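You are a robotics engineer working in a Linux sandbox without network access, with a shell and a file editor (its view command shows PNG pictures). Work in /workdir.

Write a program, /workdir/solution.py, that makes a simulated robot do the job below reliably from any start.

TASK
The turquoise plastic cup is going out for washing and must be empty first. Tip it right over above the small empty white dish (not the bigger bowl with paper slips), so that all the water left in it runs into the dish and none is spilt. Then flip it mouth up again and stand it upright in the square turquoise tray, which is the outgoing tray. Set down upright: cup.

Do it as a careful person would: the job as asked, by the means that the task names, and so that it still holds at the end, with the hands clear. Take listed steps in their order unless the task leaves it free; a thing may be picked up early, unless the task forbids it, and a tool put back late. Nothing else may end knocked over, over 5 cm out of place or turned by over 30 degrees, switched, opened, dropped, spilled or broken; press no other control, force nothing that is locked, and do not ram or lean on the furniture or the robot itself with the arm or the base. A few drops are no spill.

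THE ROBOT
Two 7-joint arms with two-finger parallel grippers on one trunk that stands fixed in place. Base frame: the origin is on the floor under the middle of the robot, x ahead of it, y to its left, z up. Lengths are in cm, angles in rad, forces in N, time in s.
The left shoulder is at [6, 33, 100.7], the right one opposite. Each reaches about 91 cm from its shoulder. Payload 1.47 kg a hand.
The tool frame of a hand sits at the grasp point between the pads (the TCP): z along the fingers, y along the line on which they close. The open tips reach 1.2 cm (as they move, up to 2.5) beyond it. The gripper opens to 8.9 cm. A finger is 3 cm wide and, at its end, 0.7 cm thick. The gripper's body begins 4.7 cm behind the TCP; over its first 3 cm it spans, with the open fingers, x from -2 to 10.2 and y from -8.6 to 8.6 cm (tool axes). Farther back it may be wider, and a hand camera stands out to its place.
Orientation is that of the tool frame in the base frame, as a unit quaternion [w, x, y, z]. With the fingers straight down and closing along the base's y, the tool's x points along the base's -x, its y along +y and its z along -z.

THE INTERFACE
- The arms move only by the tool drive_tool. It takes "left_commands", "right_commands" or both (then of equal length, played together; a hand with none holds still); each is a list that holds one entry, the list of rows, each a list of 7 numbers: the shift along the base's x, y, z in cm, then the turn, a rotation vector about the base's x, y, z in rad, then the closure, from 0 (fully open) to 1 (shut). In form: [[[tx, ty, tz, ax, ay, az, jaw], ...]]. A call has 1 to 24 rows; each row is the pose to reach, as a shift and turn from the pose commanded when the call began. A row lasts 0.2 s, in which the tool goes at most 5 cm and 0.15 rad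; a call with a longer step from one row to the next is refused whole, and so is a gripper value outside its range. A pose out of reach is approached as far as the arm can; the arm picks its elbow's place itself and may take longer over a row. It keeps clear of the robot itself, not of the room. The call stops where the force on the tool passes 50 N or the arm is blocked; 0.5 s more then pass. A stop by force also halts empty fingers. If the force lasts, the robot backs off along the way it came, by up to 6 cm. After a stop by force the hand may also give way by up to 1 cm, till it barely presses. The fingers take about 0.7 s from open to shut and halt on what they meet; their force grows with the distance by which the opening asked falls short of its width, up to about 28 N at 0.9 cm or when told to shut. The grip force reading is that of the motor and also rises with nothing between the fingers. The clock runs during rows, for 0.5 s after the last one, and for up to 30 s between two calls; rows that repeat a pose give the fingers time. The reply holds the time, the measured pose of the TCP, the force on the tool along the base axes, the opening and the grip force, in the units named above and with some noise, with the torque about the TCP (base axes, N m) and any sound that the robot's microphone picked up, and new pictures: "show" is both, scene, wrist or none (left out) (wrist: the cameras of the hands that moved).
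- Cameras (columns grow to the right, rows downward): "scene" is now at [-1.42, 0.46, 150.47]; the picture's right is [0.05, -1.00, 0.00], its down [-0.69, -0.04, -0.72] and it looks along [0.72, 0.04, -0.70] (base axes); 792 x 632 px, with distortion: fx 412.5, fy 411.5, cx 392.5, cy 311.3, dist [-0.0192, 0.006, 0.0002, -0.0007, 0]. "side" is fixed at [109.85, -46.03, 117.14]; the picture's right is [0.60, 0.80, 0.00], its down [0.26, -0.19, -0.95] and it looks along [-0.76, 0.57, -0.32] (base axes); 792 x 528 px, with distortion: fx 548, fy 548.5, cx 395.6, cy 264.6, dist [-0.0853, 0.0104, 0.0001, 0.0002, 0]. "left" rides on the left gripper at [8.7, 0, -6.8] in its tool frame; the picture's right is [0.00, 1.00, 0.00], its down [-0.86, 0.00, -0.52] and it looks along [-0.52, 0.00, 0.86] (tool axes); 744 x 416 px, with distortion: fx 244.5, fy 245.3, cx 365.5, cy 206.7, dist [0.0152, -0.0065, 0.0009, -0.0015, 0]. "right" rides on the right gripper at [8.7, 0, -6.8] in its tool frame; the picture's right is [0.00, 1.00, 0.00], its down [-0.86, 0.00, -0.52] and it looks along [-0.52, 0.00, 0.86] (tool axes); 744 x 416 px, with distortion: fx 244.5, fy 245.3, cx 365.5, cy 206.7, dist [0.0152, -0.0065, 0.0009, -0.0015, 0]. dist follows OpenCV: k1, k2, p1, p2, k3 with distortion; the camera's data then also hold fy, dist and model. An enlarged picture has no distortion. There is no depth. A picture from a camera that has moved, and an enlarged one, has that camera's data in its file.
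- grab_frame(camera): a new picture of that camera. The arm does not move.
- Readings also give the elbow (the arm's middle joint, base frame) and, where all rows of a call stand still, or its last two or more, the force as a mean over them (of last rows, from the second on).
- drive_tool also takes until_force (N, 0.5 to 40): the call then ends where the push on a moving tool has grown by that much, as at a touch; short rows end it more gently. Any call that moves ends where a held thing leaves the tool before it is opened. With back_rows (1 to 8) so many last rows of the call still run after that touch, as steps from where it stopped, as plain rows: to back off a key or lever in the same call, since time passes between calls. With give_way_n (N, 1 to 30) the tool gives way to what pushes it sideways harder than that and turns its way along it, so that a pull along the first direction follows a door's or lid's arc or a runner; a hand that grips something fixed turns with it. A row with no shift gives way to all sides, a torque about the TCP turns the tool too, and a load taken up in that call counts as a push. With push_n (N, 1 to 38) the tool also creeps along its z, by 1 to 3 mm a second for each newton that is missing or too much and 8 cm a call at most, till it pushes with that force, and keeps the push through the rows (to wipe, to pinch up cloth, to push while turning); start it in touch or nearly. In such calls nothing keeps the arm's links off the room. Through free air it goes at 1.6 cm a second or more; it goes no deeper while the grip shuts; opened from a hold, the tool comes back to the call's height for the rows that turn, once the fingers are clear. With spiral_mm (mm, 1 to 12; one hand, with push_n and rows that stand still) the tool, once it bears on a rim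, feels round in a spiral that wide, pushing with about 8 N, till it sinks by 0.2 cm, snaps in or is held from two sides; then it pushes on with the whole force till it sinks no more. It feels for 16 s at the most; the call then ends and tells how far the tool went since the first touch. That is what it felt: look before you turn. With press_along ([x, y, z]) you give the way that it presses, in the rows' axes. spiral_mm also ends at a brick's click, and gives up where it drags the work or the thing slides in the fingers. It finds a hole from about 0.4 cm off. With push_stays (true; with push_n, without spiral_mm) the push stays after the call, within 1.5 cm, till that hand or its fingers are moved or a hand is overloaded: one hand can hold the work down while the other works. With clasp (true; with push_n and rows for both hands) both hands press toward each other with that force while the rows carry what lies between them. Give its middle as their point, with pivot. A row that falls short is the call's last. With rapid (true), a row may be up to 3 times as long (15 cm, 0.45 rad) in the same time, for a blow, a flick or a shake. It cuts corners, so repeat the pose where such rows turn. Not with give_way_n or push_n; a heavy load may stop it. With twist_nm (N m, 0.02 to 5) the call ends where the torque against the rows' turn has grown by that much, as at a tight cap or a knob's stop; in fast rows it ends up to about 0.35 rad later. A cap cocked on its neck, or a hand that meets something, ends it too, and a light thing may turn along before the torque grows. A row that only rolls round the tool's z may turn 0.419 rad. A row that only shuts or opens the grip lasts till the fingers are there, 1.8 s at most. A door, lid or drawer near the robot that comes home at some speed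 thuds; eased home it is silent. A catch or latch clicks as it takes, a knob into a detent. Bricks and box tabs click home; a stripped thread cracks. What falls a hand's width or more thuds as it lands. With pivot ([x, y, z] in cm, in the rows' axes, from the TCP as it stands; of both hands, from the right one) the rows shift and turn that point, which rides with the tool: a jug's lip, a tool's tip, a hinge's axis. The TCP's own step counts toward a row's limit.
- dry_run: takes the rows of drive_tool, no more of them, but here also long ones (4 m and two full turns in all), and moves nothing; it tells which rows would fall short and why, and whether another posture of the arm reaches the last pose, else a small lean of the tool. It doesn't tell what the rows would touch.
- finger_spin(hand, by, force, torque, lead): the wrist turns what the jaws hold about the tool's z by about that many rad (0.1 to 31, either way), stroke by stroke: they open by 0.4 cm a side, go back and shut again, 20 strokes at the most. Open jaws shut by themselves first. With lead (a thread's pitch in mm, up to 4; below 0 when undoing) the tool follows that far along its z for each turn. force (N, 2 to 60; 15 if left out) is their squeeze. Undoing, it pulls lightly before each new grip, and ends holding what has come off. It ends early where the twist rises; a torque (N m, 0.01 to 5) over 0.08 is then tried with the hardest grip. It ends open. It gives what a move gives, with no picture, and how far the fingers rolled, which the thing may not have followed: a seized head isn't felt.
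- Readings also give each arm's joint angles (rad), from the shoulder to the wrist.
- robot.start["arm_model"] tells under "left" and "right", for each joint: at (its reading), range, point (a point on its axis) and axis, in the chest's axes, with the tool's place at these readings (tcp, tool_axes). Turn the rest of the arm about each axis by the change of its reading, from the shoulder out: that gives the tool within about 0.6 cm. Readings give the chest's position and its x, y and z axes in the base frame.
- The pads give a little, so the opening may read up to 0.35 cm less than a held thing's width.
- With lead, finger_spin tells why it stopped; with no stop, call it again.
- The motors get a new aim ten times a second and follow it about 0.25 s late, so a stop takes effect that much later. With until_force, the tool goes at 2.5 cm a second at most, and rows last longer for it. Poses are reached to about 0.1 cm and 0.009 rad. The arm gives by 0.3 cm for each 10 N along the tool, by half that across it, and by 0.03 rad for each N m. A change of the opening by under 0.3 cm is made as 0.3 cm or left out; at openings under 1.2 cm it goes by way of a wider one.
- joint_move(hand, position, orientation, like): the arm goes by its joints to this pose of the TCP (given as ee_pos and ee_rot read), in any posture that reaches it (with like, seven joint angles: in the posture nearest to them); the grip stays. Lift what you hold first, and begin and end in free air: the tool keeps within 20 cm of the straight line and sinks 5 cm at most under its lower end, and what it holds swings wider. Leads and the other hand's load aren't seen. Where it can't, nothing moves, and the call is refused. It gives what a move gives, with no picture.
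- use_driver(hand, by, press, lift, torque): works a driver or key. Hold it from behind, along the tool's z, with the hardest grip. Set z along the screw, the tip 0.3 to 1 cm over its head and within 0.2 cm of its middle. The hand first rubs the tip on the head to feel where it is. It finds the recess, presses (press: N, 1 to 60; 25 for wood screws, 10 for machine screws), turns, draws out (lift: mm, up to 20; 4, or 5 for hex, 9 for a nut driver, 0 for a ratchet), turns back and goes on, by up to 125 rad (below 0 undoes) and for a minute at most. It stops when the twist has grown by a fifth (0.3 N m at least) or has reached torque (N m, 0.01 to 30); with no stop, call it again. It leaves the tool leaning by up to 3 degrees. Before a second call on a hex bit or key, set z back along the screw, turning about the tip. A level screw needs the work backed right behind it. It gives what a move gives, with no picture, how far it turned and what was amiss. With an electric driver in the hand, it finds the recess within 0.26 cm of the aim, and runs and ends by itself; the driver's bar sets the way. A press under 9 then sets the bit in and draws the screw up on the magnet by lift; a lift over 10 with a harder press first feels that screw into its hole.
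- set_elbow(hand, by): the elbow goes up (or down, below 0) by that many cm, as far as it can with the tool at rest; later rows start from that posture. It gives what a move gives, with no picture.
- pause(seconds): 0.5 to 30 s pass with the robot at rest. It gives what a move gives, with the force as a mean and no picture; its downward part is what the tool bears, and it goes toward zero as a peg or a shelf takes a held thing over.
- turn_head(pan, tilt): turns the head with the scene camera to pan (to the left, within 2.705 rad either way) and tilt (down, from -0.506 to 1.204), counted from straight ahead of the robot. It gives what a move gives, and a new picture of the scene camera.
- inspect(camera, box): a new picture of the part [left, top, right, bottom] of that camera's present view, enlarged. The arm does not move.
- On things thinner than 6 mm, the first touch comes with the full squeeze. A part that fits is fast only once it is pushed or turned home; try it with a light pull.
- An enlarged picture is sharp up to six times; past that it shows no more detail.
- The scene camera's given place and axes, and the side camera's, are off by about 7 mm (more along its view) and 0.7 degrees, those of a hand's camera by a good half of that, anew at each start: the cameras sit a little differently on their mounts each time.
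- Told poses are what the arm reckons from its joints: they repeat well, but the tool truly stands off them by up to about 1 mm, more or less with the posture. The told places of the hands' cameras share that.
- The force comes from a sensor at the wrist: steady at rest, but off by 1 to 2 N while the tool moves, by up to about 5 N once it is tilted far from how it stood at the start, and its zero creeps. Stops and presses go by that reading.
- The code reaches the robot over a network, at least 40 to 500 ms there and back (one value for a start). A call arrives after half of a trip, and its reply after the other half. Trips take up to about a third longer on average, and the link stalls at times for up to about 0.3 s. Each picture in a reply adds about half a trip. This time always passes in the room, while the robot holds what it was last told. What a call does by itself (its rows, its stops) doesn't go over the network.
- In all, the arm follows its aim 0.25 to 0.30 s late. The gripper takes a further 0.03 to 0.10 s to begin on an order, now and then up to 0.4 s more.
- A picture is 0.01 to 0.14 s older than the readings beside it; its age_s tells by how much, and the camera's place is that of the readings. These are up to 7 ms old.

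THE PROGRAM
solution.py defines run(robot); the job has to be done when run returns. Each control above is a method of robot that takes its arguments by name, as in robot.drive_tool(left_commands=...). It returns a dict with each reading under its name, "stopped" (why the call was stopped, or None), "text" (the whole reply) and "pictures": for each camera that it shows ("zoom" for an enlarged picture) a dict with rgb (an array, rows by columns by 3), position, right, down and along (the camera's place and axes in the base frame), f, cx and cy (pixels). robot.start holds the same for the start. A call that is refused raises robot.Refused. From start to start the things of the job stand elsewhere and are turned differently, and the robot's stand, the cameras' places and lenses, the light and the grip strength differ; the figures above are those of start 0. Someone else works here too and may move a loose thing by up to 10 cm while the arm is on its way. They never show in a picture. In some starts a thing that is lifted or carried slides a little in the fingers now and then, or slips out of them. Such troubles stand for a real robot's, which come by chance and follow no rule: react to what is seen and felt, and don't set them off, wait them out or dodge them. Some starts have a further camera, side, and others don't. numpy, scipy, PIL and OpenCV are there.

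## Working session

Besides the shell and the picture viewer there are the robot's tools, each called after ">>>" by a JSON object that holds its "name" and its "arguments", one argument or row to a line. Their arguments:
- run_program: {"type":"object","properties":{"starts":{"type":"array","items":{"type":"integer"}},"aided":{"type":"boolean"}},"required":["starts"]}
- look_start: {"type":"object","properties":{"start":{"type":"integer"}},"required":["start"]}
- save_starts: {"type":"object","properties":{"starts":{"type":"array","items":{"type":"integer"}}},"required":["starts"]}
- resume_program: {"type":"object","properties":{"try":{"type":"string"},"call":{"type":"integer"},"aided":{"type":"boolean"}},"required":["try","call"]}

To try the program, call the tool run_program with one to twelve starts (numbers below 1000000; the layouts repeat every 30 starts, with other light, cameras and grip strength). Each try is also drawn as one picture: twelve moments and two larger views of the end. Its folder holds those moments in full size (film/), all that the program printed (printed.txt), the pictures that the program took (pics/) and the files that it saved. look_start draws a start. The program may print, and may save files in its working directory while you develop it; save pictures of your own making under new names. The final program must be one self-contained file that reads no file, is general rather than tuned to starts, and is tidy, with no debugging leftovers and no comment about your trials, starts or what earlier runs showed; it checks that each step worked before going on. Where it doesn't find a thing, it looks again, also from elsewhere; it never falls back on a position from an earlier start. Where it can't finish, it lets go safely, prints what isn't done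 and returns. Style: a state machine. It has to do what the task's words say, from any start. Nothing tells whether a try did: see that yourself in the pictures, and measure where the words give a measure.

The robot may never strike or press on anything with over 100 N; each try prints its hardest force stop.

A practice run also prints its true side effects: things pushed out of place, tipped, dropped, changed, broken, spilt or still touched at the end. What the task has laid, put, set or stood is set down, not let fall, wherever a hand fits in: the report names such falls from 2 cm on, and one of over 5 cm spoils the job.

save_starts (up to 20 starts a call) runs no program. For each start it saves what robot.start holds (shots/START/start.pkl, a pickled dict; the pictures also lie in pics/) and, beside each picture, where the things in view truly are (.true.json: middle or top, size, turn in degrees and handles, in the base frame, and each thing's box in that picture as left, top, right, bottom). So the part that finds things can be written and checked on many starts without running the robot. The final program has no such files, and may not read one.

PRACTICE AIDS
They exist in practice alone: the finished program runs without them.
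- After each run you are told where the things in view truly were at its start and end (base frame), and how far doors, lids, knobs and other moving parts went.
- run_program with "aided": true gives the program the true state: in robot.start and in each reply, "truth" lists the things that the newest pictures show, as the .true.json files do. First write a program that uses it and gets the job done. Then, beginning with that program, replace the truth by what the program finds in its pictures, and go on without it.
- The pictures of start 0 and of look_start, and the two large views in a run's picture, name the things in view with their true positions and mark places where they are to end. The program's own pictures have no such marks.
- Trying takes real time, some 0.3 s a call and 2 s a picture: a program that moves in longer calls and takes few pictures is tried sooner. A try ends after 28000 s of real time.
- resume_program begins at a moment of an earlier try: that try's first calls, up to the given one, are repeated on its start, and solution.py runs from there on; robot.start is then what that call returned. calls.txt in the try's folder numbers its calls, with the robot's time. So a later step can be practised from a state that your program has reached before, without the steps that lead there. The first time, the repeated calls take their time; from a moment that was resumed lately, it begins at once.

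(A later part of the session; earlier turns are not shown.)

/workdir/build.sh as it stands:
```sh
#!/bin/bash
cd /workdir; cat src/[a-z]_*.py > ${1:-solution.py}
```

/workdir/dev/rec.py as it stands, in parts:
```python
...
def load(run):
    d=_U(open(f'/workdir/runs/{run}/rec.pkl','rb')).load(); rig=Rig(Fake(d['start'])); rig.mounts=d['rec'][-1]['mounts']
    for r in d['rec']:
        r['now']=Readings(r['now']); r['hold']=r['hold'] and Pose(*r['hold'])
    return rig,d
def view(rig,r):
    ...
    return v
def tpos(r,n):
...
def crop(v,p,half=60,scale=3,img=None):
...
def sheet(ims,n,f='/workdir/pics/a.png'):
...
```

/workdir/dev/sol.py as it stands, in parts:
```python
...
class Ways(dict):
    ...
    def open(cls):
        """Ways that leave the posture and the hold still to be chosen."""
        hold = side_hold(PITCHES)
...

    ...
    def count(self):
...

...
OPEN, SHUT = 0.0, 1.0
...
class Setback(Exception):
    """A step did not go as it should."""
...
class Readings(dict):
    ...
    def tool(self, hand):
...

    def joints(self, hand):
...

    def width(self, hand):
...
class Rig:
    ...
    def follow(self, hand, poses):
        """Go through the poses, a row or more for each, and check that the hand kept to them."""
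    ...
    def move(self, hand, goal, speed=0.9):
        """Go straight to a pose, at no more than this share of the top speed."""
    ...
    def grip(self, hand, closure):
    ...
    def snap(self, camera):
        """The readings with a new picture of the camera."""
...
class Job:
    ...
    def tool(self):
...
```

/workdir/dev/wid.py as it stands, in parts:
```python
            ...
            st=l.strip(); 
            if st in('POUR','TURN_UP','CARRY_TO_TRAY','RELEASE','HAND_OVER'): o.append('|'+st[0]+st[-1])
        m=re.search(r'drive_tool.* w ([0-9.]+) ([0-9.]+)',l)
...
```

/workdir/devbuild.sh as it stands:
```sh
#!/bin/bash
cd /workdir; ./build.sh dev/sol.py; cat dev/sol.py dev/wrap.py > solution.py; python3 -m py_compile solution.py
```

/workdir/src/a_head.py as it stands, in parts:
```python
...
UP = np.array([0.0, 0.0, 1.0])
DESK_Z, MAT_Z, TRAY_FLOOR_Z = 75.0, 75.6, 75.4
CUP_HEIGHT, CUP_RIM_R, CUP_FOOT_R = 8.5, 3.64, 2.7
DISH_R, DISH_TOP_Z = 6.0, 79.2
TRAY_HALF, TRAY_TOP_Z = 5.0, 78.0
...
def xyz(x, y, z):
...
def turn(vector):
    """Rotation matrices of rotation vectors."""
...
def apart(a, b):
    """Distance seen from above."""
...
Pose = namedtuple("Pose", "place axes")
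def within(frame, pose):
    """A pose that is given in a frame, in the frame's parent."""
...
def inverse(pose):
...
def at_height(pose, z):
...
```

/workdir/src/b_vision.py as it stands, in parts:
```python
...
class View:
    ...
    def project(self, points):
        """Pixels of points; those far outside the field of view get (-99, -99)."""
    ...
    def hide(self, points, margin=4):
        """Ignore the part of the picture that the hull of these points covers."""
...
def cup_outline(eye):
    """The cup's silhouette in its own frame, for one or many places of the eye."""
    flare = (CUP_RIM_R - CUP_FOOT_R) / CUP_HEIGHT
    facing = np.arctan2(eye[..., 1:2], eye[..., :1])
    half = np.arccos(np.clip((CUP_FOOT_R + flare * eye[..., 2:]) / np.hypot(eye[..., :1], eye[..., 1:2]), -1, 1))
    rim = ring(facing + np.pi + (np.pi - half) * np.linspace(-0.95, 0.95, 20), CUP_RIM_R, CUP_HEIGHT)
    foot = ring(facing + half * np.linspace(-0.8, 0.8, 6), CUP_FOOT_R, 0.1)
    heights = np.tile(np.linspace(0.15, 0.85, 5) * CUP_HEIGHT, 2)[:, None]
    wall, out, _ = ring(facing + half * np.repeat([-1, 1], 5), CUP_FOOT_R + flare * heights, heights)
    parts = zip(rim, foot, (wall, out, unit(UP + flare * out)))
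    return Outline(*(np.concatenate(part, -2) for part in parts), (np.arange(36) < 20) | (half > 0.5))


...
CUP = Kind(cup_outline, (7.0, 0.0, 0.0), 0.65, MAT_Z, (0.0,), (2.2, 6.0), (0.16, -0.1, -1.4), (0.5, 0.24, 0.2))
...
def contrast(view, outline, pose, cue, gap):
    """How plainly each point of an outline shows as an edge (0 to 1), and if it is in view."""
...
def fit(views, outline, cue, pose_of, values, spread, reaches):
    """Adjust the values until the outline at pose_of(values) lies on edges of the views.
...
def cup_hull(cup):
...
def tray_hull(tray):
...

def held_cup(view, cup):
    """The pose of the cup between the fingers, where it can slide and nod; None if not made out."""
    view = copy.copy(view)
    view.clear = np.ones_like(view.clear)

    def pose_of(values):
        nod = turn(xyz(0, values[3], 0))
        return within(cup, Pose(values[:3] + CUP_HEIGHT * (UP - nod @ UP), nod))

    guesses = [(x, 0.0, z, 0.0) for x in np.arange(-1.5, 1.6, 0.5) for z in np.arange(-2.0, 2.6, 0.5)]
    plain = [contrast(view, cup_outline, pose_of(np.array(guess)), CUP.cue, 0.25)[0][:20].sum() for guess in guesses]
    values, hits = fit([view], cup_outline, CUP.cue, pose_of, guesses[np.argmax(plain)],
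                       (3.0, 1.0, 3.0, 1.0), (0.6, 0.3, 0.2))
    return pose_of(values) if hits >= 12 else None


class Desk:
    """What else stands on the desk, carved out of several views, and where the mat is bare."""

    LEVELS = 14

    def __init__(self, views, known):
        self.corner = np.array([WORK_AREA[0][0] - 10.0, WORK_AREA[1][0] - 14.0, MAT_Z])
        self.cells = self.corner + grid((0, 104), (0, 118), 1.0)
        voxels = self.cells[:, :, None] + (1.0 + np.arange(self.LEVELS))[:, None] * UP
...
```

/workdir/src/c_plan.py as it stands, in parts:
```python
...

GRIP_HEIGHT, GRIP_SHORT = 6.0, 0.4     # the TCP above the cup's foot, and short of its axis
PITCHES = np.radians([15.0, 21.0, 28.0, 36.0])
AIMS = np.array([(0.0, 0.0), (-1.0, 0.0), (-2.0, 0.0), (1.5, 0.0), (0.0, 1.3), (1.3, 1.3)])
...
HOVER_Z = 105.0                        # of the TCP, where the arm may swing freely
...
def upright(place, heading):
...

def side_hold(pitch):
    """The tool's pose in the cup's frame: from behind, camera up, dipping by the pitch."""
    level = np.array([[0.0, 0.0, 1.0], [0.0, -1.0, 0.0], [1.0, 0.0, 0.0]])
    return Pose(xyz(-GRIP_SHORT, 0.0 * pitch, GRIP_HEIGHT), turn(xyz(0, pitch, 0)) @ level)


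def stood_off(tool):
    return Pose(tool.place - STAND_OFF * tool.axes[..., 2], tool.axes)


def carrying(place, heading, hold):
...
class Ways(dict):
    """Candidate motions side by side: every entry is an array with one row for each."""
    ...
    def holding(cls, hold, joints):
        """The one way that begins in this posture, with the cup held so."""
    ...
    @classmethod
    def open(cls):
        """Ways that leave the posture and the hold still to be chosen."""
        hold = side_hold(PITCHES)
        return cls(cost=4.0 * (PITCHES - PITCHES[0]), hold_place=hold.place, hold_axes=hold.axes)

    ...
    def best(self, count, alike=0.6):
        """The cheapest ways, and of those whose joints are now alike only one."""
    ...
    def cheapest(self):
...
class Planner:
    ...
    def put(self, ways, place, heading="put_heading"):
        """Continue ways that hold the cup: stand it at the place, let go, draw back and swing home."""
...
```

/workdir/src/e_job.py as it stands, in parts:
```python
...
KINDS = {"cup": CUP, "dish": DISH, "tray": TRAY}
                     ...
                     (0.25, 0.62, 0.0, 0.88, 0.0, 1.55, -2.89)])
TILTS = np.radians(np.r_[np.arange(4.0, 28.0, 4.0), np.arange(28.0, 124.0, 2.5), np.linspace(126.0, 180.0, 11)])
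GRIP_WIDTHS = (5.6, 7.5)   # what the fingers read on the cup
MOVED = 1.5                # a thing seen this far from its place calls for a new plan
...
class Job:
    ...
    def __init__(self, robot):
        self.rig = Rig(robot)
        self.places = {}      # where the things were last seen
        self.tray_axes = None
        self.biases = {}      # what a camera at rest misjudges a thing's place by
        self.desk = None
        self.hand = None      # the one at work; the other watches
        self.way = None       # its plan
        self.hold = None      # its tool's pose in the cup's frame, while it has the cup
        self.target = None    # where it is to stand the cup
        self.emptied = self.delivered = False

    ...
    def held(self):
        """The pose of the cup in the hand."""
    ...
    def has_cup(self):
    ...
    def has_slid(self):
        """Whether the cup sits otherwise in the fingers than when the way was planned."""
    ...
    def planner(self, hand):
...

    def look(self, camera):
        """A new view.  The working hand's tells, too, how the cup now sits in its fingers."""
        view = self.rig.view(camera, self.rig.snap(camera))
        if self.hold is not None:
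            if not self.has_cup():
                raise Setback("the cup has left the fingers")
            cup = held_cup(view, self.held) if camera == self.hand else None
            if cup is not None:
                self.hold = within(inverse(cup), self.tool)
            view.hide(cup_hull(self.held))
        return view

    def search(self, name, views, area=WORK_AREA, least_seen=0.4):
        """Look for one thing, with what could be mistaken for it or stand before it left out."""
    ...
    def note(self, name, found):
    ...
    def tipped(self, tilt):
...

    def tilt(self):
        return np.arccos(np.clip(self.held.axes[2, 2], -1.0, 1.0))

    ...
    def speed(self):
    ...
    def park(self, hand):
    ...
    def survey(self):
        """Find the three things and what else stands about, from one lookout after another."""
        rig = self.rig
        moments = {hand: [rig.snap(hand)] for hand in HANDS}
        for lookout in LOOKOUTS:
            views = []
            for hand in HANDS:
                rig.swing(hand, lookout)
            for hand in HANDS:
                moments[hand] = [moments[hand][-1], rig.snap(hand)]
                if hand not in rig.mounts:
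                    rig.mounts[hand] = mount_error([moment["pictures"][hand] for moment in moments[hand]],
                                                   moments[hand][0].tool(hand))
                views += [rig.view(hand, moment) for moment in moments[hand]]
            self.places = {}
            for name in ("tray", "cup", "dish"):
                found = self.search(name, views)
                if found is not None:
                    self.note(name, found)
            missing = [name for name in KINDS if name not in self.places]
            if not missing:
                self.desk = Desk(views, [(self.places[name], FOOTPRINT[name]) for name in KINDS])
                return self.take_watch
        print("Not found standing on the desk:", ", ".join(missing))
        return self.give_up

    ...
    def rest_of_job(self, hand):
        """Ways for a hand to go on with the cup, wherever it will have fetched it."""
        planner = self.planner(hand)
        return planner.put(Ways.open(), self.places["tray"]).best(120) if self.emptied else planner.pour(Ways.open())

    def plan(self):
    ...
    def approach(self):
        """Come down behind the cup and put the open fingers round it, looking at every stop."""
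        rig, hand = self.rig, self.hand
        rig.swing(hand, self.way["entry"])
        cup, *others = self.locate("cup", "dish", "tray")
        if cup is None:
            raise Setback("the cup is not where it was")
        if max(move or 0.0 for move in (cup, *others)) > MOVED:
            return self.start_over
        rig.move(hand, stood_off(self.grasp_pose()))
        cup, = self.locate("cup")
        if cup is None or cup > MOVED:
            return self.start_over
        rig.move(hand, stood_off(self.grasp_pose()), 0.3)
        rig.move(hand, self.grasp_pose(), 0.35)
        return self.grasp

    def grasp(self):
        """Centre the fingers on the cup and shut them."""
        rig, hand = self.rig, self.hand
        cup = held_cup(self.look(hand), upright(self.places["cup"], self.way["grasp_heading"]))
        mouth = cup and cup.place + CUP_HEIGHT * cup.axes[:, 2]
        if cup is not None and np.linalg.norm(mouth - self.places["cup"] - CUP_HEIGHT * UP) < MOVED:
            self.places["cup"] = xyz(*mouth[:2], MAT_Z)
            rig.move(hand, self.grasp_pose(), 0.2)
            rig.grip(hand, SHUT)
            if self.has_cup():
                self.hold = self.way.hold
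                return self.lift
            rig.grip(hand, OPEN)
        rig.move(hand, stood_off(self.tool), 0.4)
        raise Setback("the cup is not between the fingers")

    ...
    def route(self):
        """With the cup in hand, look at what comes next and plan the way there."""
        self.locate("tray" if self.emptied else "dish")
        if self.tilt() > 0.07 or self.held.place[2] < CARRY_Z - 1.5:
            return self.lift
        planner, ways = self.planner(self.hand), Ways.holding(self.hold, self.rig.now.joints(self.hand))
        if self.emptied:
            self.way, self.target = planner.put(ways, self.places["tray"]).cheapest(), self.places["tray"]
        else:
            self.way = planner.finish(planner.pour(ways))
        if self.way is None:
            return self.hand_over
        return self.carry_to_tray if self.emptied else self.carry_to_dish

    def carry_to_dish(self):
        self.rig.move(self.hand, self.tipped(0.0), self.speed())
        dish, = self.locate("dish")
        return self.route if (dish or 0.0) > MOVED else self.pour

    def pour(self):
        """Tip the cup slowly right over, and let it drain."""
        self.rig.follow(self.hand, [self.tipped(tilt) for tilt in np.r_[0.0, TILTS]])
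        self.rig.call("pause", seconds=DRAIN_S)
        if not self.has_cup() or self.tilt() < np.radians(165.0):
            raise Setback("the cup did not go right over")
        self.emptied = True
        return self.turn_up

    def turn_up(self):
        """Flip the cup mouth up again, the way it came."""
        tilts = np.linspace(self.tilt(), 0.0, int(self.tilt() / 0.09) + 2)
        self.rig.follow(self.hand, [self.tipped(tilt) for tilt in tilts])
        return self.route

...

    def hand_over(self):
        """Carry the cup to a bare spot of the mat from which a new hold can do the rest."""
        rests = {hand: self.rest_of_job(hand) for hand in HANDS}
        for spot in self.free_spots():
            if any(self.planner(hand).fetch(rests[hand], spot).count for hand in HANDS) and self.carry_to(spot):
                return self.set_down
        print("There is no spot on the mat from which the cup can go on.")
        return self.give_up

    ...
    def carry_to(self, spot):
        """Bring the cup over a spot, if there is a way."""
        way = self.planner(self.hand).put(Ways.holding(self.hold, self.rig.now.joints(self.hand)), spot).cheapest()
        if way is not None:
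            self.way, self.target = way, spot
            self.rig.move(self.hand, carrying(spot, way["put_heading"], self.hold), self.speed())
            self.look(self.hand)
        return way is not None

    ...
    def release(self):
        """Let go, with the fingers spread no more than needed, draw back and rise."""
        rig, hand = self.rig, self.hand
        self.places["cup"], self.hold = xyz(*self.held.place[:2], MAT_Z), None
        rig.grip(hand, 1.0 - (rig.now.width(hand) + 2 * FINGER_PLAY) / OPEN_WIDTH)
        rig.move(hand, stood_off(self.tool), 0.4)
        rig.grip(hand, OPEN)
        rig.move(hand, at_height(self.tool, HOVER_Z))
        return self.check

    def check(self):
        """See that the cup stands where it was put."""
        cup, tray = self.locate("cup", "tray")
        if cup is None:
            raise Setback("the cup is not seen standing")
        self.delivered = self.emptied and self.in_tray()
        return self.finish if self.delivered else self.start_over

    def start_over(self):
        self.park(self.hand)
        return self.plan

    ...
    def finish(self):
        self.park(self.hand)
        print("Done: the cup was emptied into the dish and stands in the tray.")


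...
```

View /workdir/runs/009_start26/film.png

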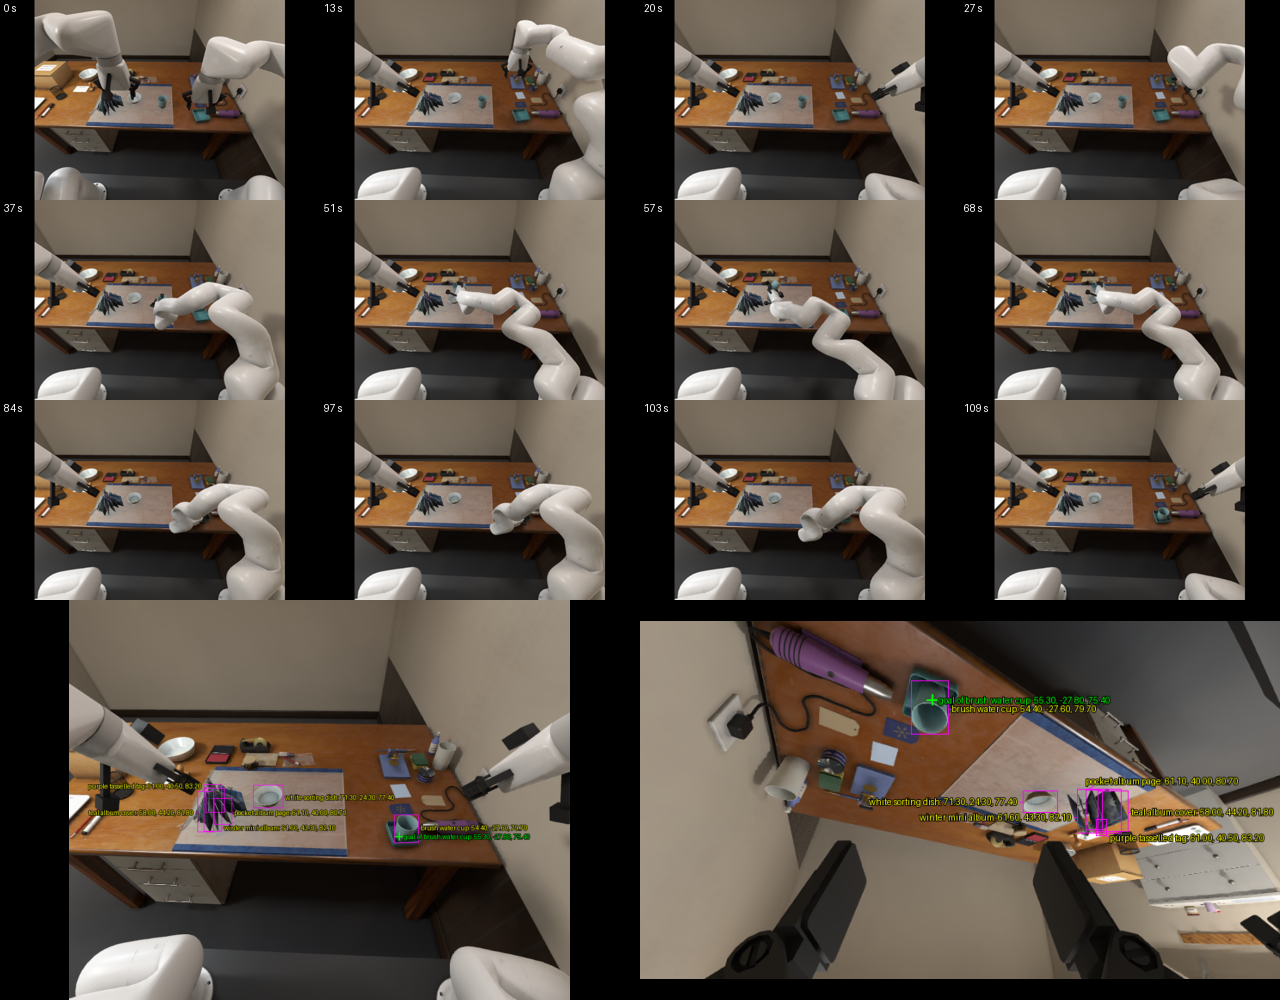

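```bash
cd /workdir && cat > dev/t22.py <<'E'
from rec import *
for run in sorted(glob.glob('/workdir/runs/00[789]_start*')):
    run=run.split('/')[-1]; rig,d=load(run)
    t0={t['name']:t for t in d['start']['truth']}
    c0=t0.get('brush water cup',{}).get('centre')
    P=[tpos(r,'cup') for r in d['rec'] if r['state'] in('survey','take_watch','approach','grasp') and 'cup' in r['truth']][:10]
    if c0 is None or np.ptp(np.array(P+[c0]),axis=0).max()>0.3: print(run,c0,np.unique(P,axis=0))
ims=[]
for run in ('009_start23','008_start7'):
    rig,d=load(run); 
    rs=[r for r in d['rec'] if r['state']=='check']+[r for r in d['rec'] if r['state']=='survey'][4:9]
    for r in rs[:6]:
        v=view(rig,r); ims.append(crop(v,tpos(r,'cup'),50,3))
sheet(ims,6)
E
cd dev && python3 t22.py
```

```text
(no output)
```

View /workdir/pics/a.png

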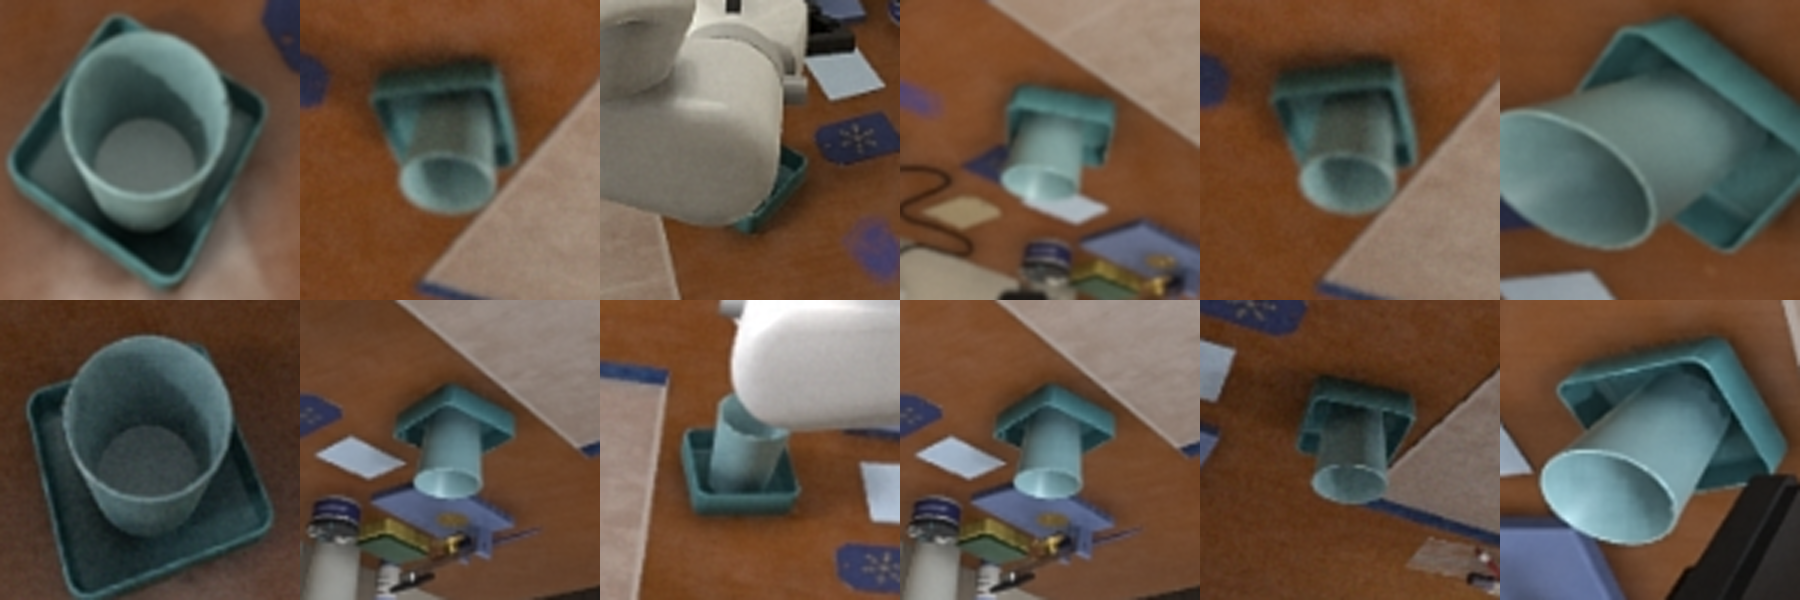

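```bash
cd /workdir && cat > dev/t23.py <<'E'
from rec import *
ims=[]
for run in ('009_start27','009_start19','009_start28','009_start23','009_start26','009_start20','009_start17','009_start25'):
    rig,d=load(run); 
    r=[r for r in d['rec'] if r['state']=='carry_to_tray' and r['camera']==r['hand']][0]
    v=view(rig,r); tool=r['now'].tool(r['hand']); c=within(tool,inverse(r['hold'])); h=held_cup(v,c); im=v.rgb.copy()
    for p,col in ((c,(255,0,0)),(h,(255,255,0))):
        if p is None: continue
        o=cup_outline((v.eye-p.place)@p.axes)
        for u in v.project(p.place+o.points[o.counts]@p.axes.T): cv2.circle(im,tuple(int(x) for x in u.round()),2,col,-1)
    print(run,r['truth']['cup'])
    ims.append(im[40:416,150:590])
sheet(ims,4)
E
cd dev && python3 t23.py
```

```text
009_start27 {'name': 'brush water cup', 'centre': [59.7, -28.4, 85.8], 'size': [7.2, 7.0, 8.5], 'yaw': 12.0, 'tilt': 2, 'foot_top_z': [81.4, 90.2]}
009_start19 {'name': 'brush water cup', 'centre': [59.7, -18.2, 85.6], 'size': [7.2, 7.0, 8.5], 'yaw': -169.0, 'tilt': 0, 'foot_top_z': [81.3, 89.9]}
009_start28 {'name': 'brush water cup', 'centre': [76.8, -19.3, 85.5], 'size': [7.2, 7.0, 8.5], 'yaw': -63.0, 'tilt': 1, 'foot_top_z': [81.2, 89.9]}
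009_start23 {'name': 'brush water cup', 'centre': [69.4, -21.0, 85.5], 'size': [7.2, 7.0, 8.5], 'yaw': 74.0, 'tilt': 2, 'foot_top_z': [81.2, 89.9]}
009_start26 {'name': 'brush water cup', 'centre': [56.5, -28.9, 89.7], 'size': [7.2, 7.0, 8.5], 'yaw': 179.0, 'tilt': 8, 'foot_top_z': [84.8, 94.6]}
009_start20 {'name': 'brush water cup', 'centre': [59.8, -15.2, 85.5], 'size': [7.2, 7.0, 8.5], 'yaw': 2.0, 'tilt': 2, 'foot_top_z': [81.1, 90.0]}
009_start17 {'name': 'brush water cup', 'centre': [53.7, -22.7, 85.7], 'size': [7.2, 7.0, 8.5], 'yaw': 145.0, 'tilt': 0, 'foot_top_z': [81.4, 89.9]}
009_start25 {'name': 'brush water cup', 'centre': [71.3, -14.1, 85.7], 'size': [7.2, 7.0, 8.5], 'yaw': -142.0, 'tilt': 1, 'foot_top_z': [81.4, 90.1]}
```

View /workdir/pics/a.png

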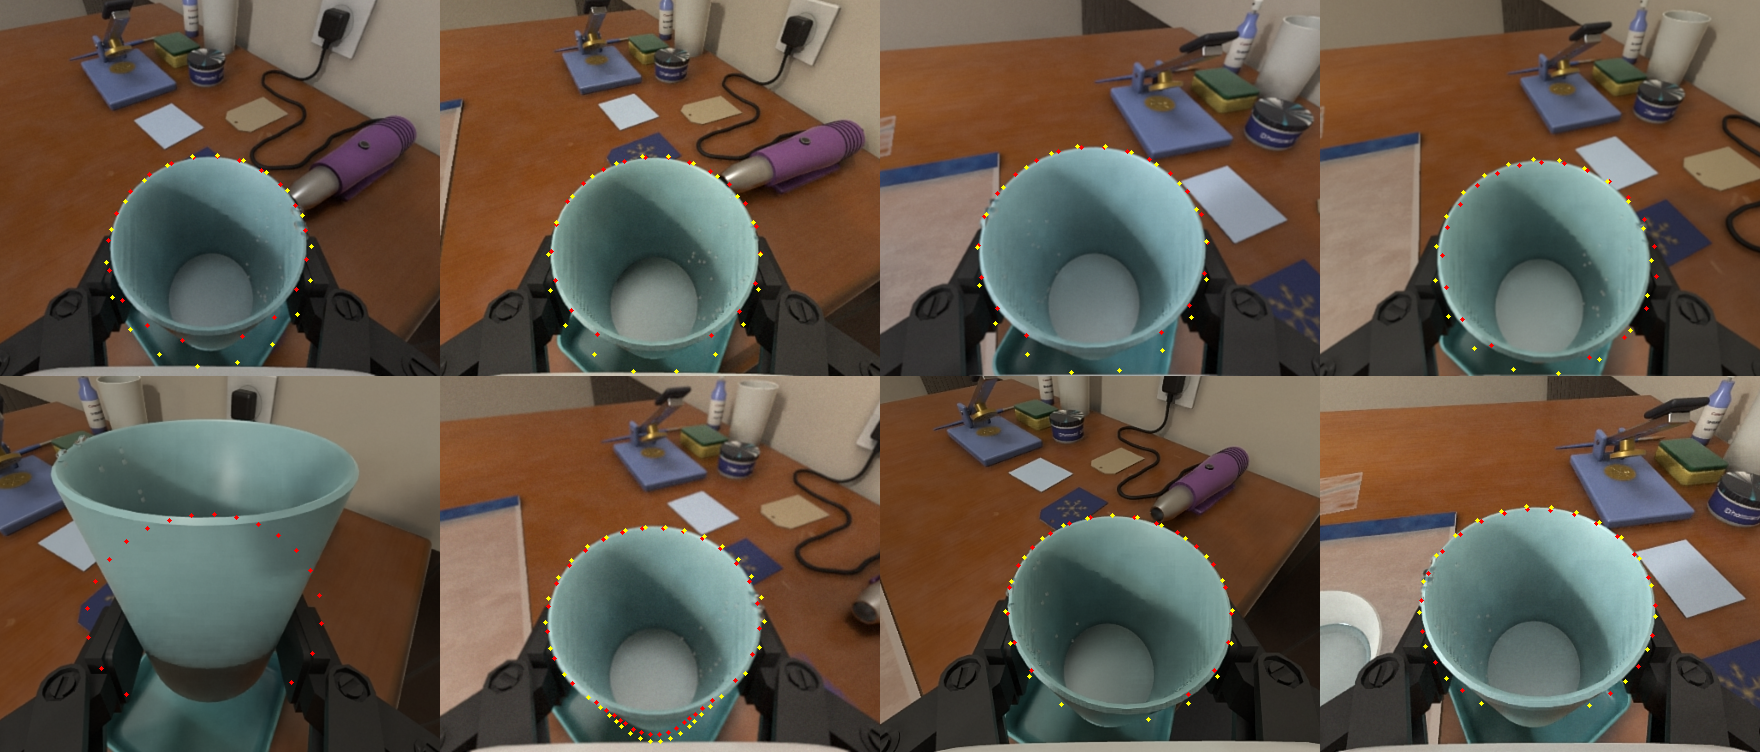

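```bash
cd /workdir && python3 - <<'E'
def sub(f,a,b):
    s=open(f).read(); assert s.count(a)==1,(f,a,s.count(a)); open(f,'w').write(s.replace(a,b))
s=open('src/b_vision.py').read()
i=s.index('def held_cup'); j=s.index('class Desk')
s=s[:i]+'''def held_cup(view, cup, tray):
    """The pose of the cup between the fingers, where it can slide and nod; None if not made out.

    Its rim stands clear of the fingers, but cannot be told from the tray behind it.
    """
    view = copy.copy(view)
    view.clear = np.ones_like(view.clear)
    view.hide(tray_hull(tray))

    def pose_of(values):
        nod = turn(xyz(0, values[3], 0))
        return within(cup, Pose(values[:3] + CUP_HEIGHT * (UP - nod @ UP), nod))

    def plainness(guess):
        plain, seen = contrast(view, cup_outline, pose_of(np.array(guess)), CUP.cue, 0.25)
        return (plain * seen).sum() - np.square(guess).sum()

    guesses = itertools.product(np.arange(-1.5, 1.6, 0.5), (0.0,), np.arange(-1.0, 1.1, 0.5), (0.0,))
    values, hits = fit([view], cup_outline, CUP.cue, pose_of, max(guesses, key=plainness),
                       (3.0, 1.0, 1.0, NOD), (0.6, 0.3, 0.2))
    return pose_of(values) if hits >= 10 else None


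'''+s[j:]
s=s.replace('''    flare = (CUP_RIM_R - CUP_FOOT_R) / CUP_HEIGHT
''','').replace('flare','CUP_FLARE')
open('src/b_vision.py','w').write(s)
sub('src/a_head.py','DISH_R, DISH_TOP_Z','CUP_FLARE = (CUP_RIM_R - CUP_FOOT_R) / CUP_HEIGHT\nDISH_R, DISH_TOP_Z')
E
./build.sh dev/sol.py
cat > dev/t24.py <<'E'
from rec import *
D=[]
for run in sorted(glob.glob('/workdir/runs/00[789]_start*')):
    run=run.split('/')[-1]; rig,d=load(run)
    rs=[r for r in d['rec'] if r['camera']==r['hand'] and (r['hold'] is not None or r['state']=='grasp')]
    for r in rs: r['v']=view(rig,r)
    D.append((run,rs))
for nod in (1.0,0.3,0.15):
    sol.NOD=nod; E=[]
    for run,rs in D:
        fresh=True
        for r in rs:
            if r['state']=='grasp': fresh=True; continue
            tool=r['now'].tool(r['hand']); w=r['now'].width(r['hand'])
            if fresh: hold=r['hold']; w0=w; fresh=False
            if w<5: continue
            hold=Pose(hold.place+(w-w0)/(2*CUP_FLARE)*UP,hold.axes); w0=w
            c=within(tool,inverse(hold)); tr=r['truth']['tray']
            h=held_cup(r['v'],c,Pose(r['places']['tray'],turn(np.radians(tr['yaw'])*UP)))
            if h is not None: hold=within(inverse(h),tool); c=h
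            e=(c.place+4.25*c.axes[:,2]-tpos(r,'cup'))@turn(np.arctan2(*tool.axes[1::-1,2])*UP); tl=np.degrees(np.arccos(c.axes[2,2]))
            E.append([*e,tl-r['truth']['cup']['tilt'],h is None])
            if nod==0.3 and (abs(E[-1][3])>3.5 or np.abs(e).max()>0.55 or h is None): print(run,r['state'],e,'tilt %.0f'%tl,r['truth']['cup']['tilt'],h is None,hold.place)
    print(nod,len(E),np.mean(E,0),np.std(E,0),np.abs(E).max(0))
E
cd dev && python3 t24.py
```

```text
1.0 125 [0.14 0.04 0.1  0.36 0.01] [0.11 0.14 0.11 1.61 0.09] [0.51 0.3  0.4  9.57 1.  ]
007_start15 carry_to_tray [-0.02  0.13 -0.04] tilt 10 1 False [-0.27 -0.23  5.2 ]
008_start7 carry_to_tray [0.06 0.19 0.01] tilt 6 1 False [-0.24 -0.23  5.98]
009_start19 carry_to_tray [0.2  0.2  0.18] tilt 4 0 False [-0.33 -0.26  5.94]
009_start23 set_down [0.13 0.16 0.93] tilt 15 3 False [ 0.15 -0.13  5.08]
009_start25 set_down [ 0.16 -0.03  0.2 ] tilt 9 2 False [-0.3  -0.08  5.31]
0.3 125 [0.14 0.04 0.11 0.46 0.  ] [0.11 0.14 0.14 1.88 0.  ] [ 0.51  0.3   0.93 11.57  0.  ]
0.15 125 [0.13 0.04 0.1  0.34 0.  ] [0.11 0.14 0.11 1.48 0.  ] [0.51 0.3  0.47 7.89 0.  ]
```

```bash
cd /workdir && python3 - <<'E'
def sub(f,a,b):
    s=open(f).read(); assert s.count(a)==1,(f,a,s.count(a)); open(f,'w').write(s.replace(a,b))
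V,P,J='src/b_vision.py','src/c_plan.py','src/e_job.py'
sub(V,'''def held_cup(view, cup, tray):
    """The pose of the cup between the fingers, where it can slide and nod; None if not made out.

    Its rim stands clear of the fingers, but cannot be told from the tray behind it.
    """
''','''def held_cup(view, cup):
    """The pose of the cup between the fingers, where it can slide and nod; None if not made out."""
''')
sub(V,'    view.hide(tray_hull(tray))\n','')
sub(V,'1.0, NOD)','1.0, 0.3)')
sub(P,'''GRIP_HEIGHT, GRIP_SHORT = 6.0, 0.4     # the TCP above the cup's foot, and short of its axis
''','''POUR_HOLD, CARRY_HOLD = 6.0, 6.5       # the TCP above the cup's foot, to pour and just to carry
LOWEST_HOLD = 4.6                      # below this the hand comes too near the desk
GRIP_SHORT = 0.4                       # the TCP before the cup's axis
''')
sub(P,'def side_hold(pitch):','def side_hold(pitch, height):')
sub(P,'0.0 * pitch, GRIP_HEIGHT)','0.0 * pitch, height)')
sub(P,'''def stood_off(tool):''','''def leaning(hold):
    """The hold with the cup leant forward on its foot, as far as a low hand needs to clear the desk."""
    lean, edge = turn(xyz(0, 0.08 * max(LOWEST_HOLD - hold.place[2], 0.0), 0)), xyz(CUP_FOOT_R, 0, 0)
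    return within(Pose(edge - lean @ edge, lean), hold)


def stood_off(tool):''')
sub(P,'''    def open(cls):
        """Ways that leave the posture and the hold still to be chosen."""
        hold = side_hold(PITCHES)''','''    def open(cls, height):
        """Ways that leave the posture and the hold's pitch still to be chosen."""
        hold = side_hold(PITCHES, height)''')
sub(J,'GRIP_WIDTHS = (5.6, 7.5)','GRIP_WIDTHS = (5.3, 7.5)')
sub(J,'''        self.target = None ''','''        self.width = None     # and its opening when that was last known
        self.target = None ''')
sub(J,'''    def look(self, camera):
        """A new view.  The working hand's tells, too, how the cup now sits in its fingers."""
        view = self.rig.view(camera, self.rig.snap(camera))
        if self.hold is not None:
            if not self.has_cup():
                raise Setback("the cup has left the fingers")
            cup = held_cup(view, self.held) if camera == self.hand else None
            if cup is not None:
                self.hold = within(inverse(cup), self.tool)
            view.hide(cup_hull(self.held))
        return view
''','''    def feel(self):
        """Follow the cup's sliding: the opening tells how far up its taper the fingers are."""
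        if not self.has_cup():
            raise Setback("the cup has left the fingers")
        width = self.rig.now.width(self.hand)
        self.hold = Pose(self.hold.place + (width - self.width) / (2 * CUP_FLARE) * UP, self.hold.axes)
        self.width = width

    def look(self, camera):
        """A new view.  Away from the tray, whose colour it shares, it also shows how the cup is held."""
        view = self.rig.view(camera, self.rig.snap(camera))
        if self.hold is not None:
            self.feel()
            if camera == self.hand and apart(self.held.place, self.places["tray"]) > 13.0:
                cup = held_cup(view, self.held)
                self.hold = self.hold if cup is None else within(inverse(cup), self.tool)
            view.hide(cup_hull(self.held))
        return view
''')
sub(J,'''    def tilt(self):''','''    def tip(self, tilts):
        """Roll the cup through the tilts, a part at a time so as to follow its sliding."""
        for part in np.array_split(tilts, len(tilts) // 20 + 1):
            self.feel()
            self.rig.follow(self.hand, [self.tipped(tilt) for tilt in part])

    def standing(self):
        """The tool's pose with the cup set down on the target."""
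        return within(upright(self.target, self.way["put_heading"]), leaning(self.hold))

    def tilt(self):''')
sub(J,'''            self.places = {}
            for name in ("tray", "cup", "dish"):
                found = self.search(name, views)
                if found is not None:
                    self.note(name, found)
            missing = [name for name in KINDS if name not in self.places]
''','''            missing = set(KINDS)
            for name in ("tray", "cup", "dish", "tray"):
                found = self.search(name, views) if name in missing else None
                if found is not None:
                    self.note(name, found)
                    missing.remove(name)
''')
sub(J,'", ".join(missing))','", ".join(sorted(missing)))')
sub(J,'''        return planner.put(Ways.open(), self.places["tray"]).best(120) if self.emptied else planner.pour(Ways.open())
''','''        if self.emptied:
            return planner.put(Ways.open(CARRY_HOLD), self.places["tray"]).best(120)
        return planner.pour(Ways.open(POUR_HOLD))
''')
sub(J,'''                self.hold = self.way.hold
''','''                self.hold, self.width = self.way.hold, rig.now.width(hand)
''')
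sub(J,'''            return self.lift
        planner, ways''','''            return self.lift
        if self.hold.place[2] < LOWEST_HOLD:
            return self.regrip
        planner, ways''')
sub(J,'return self.hand_over','return self.regrip')
sub(J,'''    def hand_over(self):
        """Carry the cup to a bare spot of the mat from which a new hold can do the rest."""''','''    def regrip(self):
        """Carry the cup to a bare spot of the mat from which a new hold, by either hand, can do the rest."""''')
sub(J,'''        return self.route if (dish or 0.0) > MOVED else self.pour''','''        return self.route if (dish or 0.0) > MOVED or self.has_slid() else self.pour''')
sub(J,'''        self.rig.follow(self.hand, [self.tipped(tilt) for tilt in np.r_[0.0, TILTS]])
''','''        self.tip(TILTS)
''')
sub(J,'np.r_[np.arange(4.0, 28.0, 4.0)','np.r_[np.arange(0.0, 28.0, 4.0)')
sub(J,'''        tilts = np.linspace(self.tilt(), 0.0, int(self.tilt() / 0.09) + 2)
        self.rig.follow(self.hand, [self.tipped(tilt) for tilt in tilts])
''','''        self.tip(np.linspace(self.tilt(), 0.0, int(self.tilt() / 0.09) + 2))
''')
sub(J,'''        way = self.planner(self.hand).put(Ways.holding(self.hold, self.rig.now.joints(self.hand)), spot).cheapest()
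        if way is not None:
            self.way, self.target = way, spot
            self.rig.move(self.hand, carrying(spot, way["put_heading"], self.hold), self.speed())
''','''        hold = leaning(self.hold)
        way = self.planner(self.hand).put(Ways.holding(hold, self.rig.now.joints(self.hand)), spot).cheapest()
        if way is not None:
            self.way, self.target = way, spot
            self.rig.move(self.hand, carrying(spot, way["put_heading"], hold), self.speed())
''')
sub(J,'''        rig, hand = self.rig, self.hand
        standing = within(upright(self.target, self.way["put_heading"]), self.hold)
''','''        rig, hand, standing = self.rig, self.hand, self.standing()
''')
sub(J,'''        self.look(hand)
        if not touched or self.held.place[2] > self.target[2] + 1.0:''','''        self.feel()
        if not touched or self.tool.place[2] > self.standing().place[2] + 1.0:''')
sub(J,'''        rig.grip(hand, OPEN)
        rig.move(hand, at_height(self.tool, HOVER_Z))
''','''        rig.grip(hand, OPEN)
        self.park(hand)
''')
sub(J,'draw back and rise."""','draw back and park."""')
sub(J,'return self.finish if self.delivered else self.start_over','return self.finish if self.delivered else self.plan')
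sub(J,'''        self.park(self.hand)
        print("Done''','''        print("Done''')
sub(J,'''        self.hold = None
        if self.hand is not None:''','''        if self.hold is not None:
            self.places["cup"], self.hold = xyz(*self.held.place[:2], MAT_Z), None
        if self.hand is not None:''')
s=open('dev/wrap.py').read().replace('hand_over','regrip'); open('dev/wrap.py','w').write(s)
s=open('dev/wid.py').read().replace('HAND_OVER','REGRIP').replace("st[0]+st[-1]","st[:3]"); open('dev/wid.py','w').write(s)
E
./devbuild.sh
```

```text
(no output)
```

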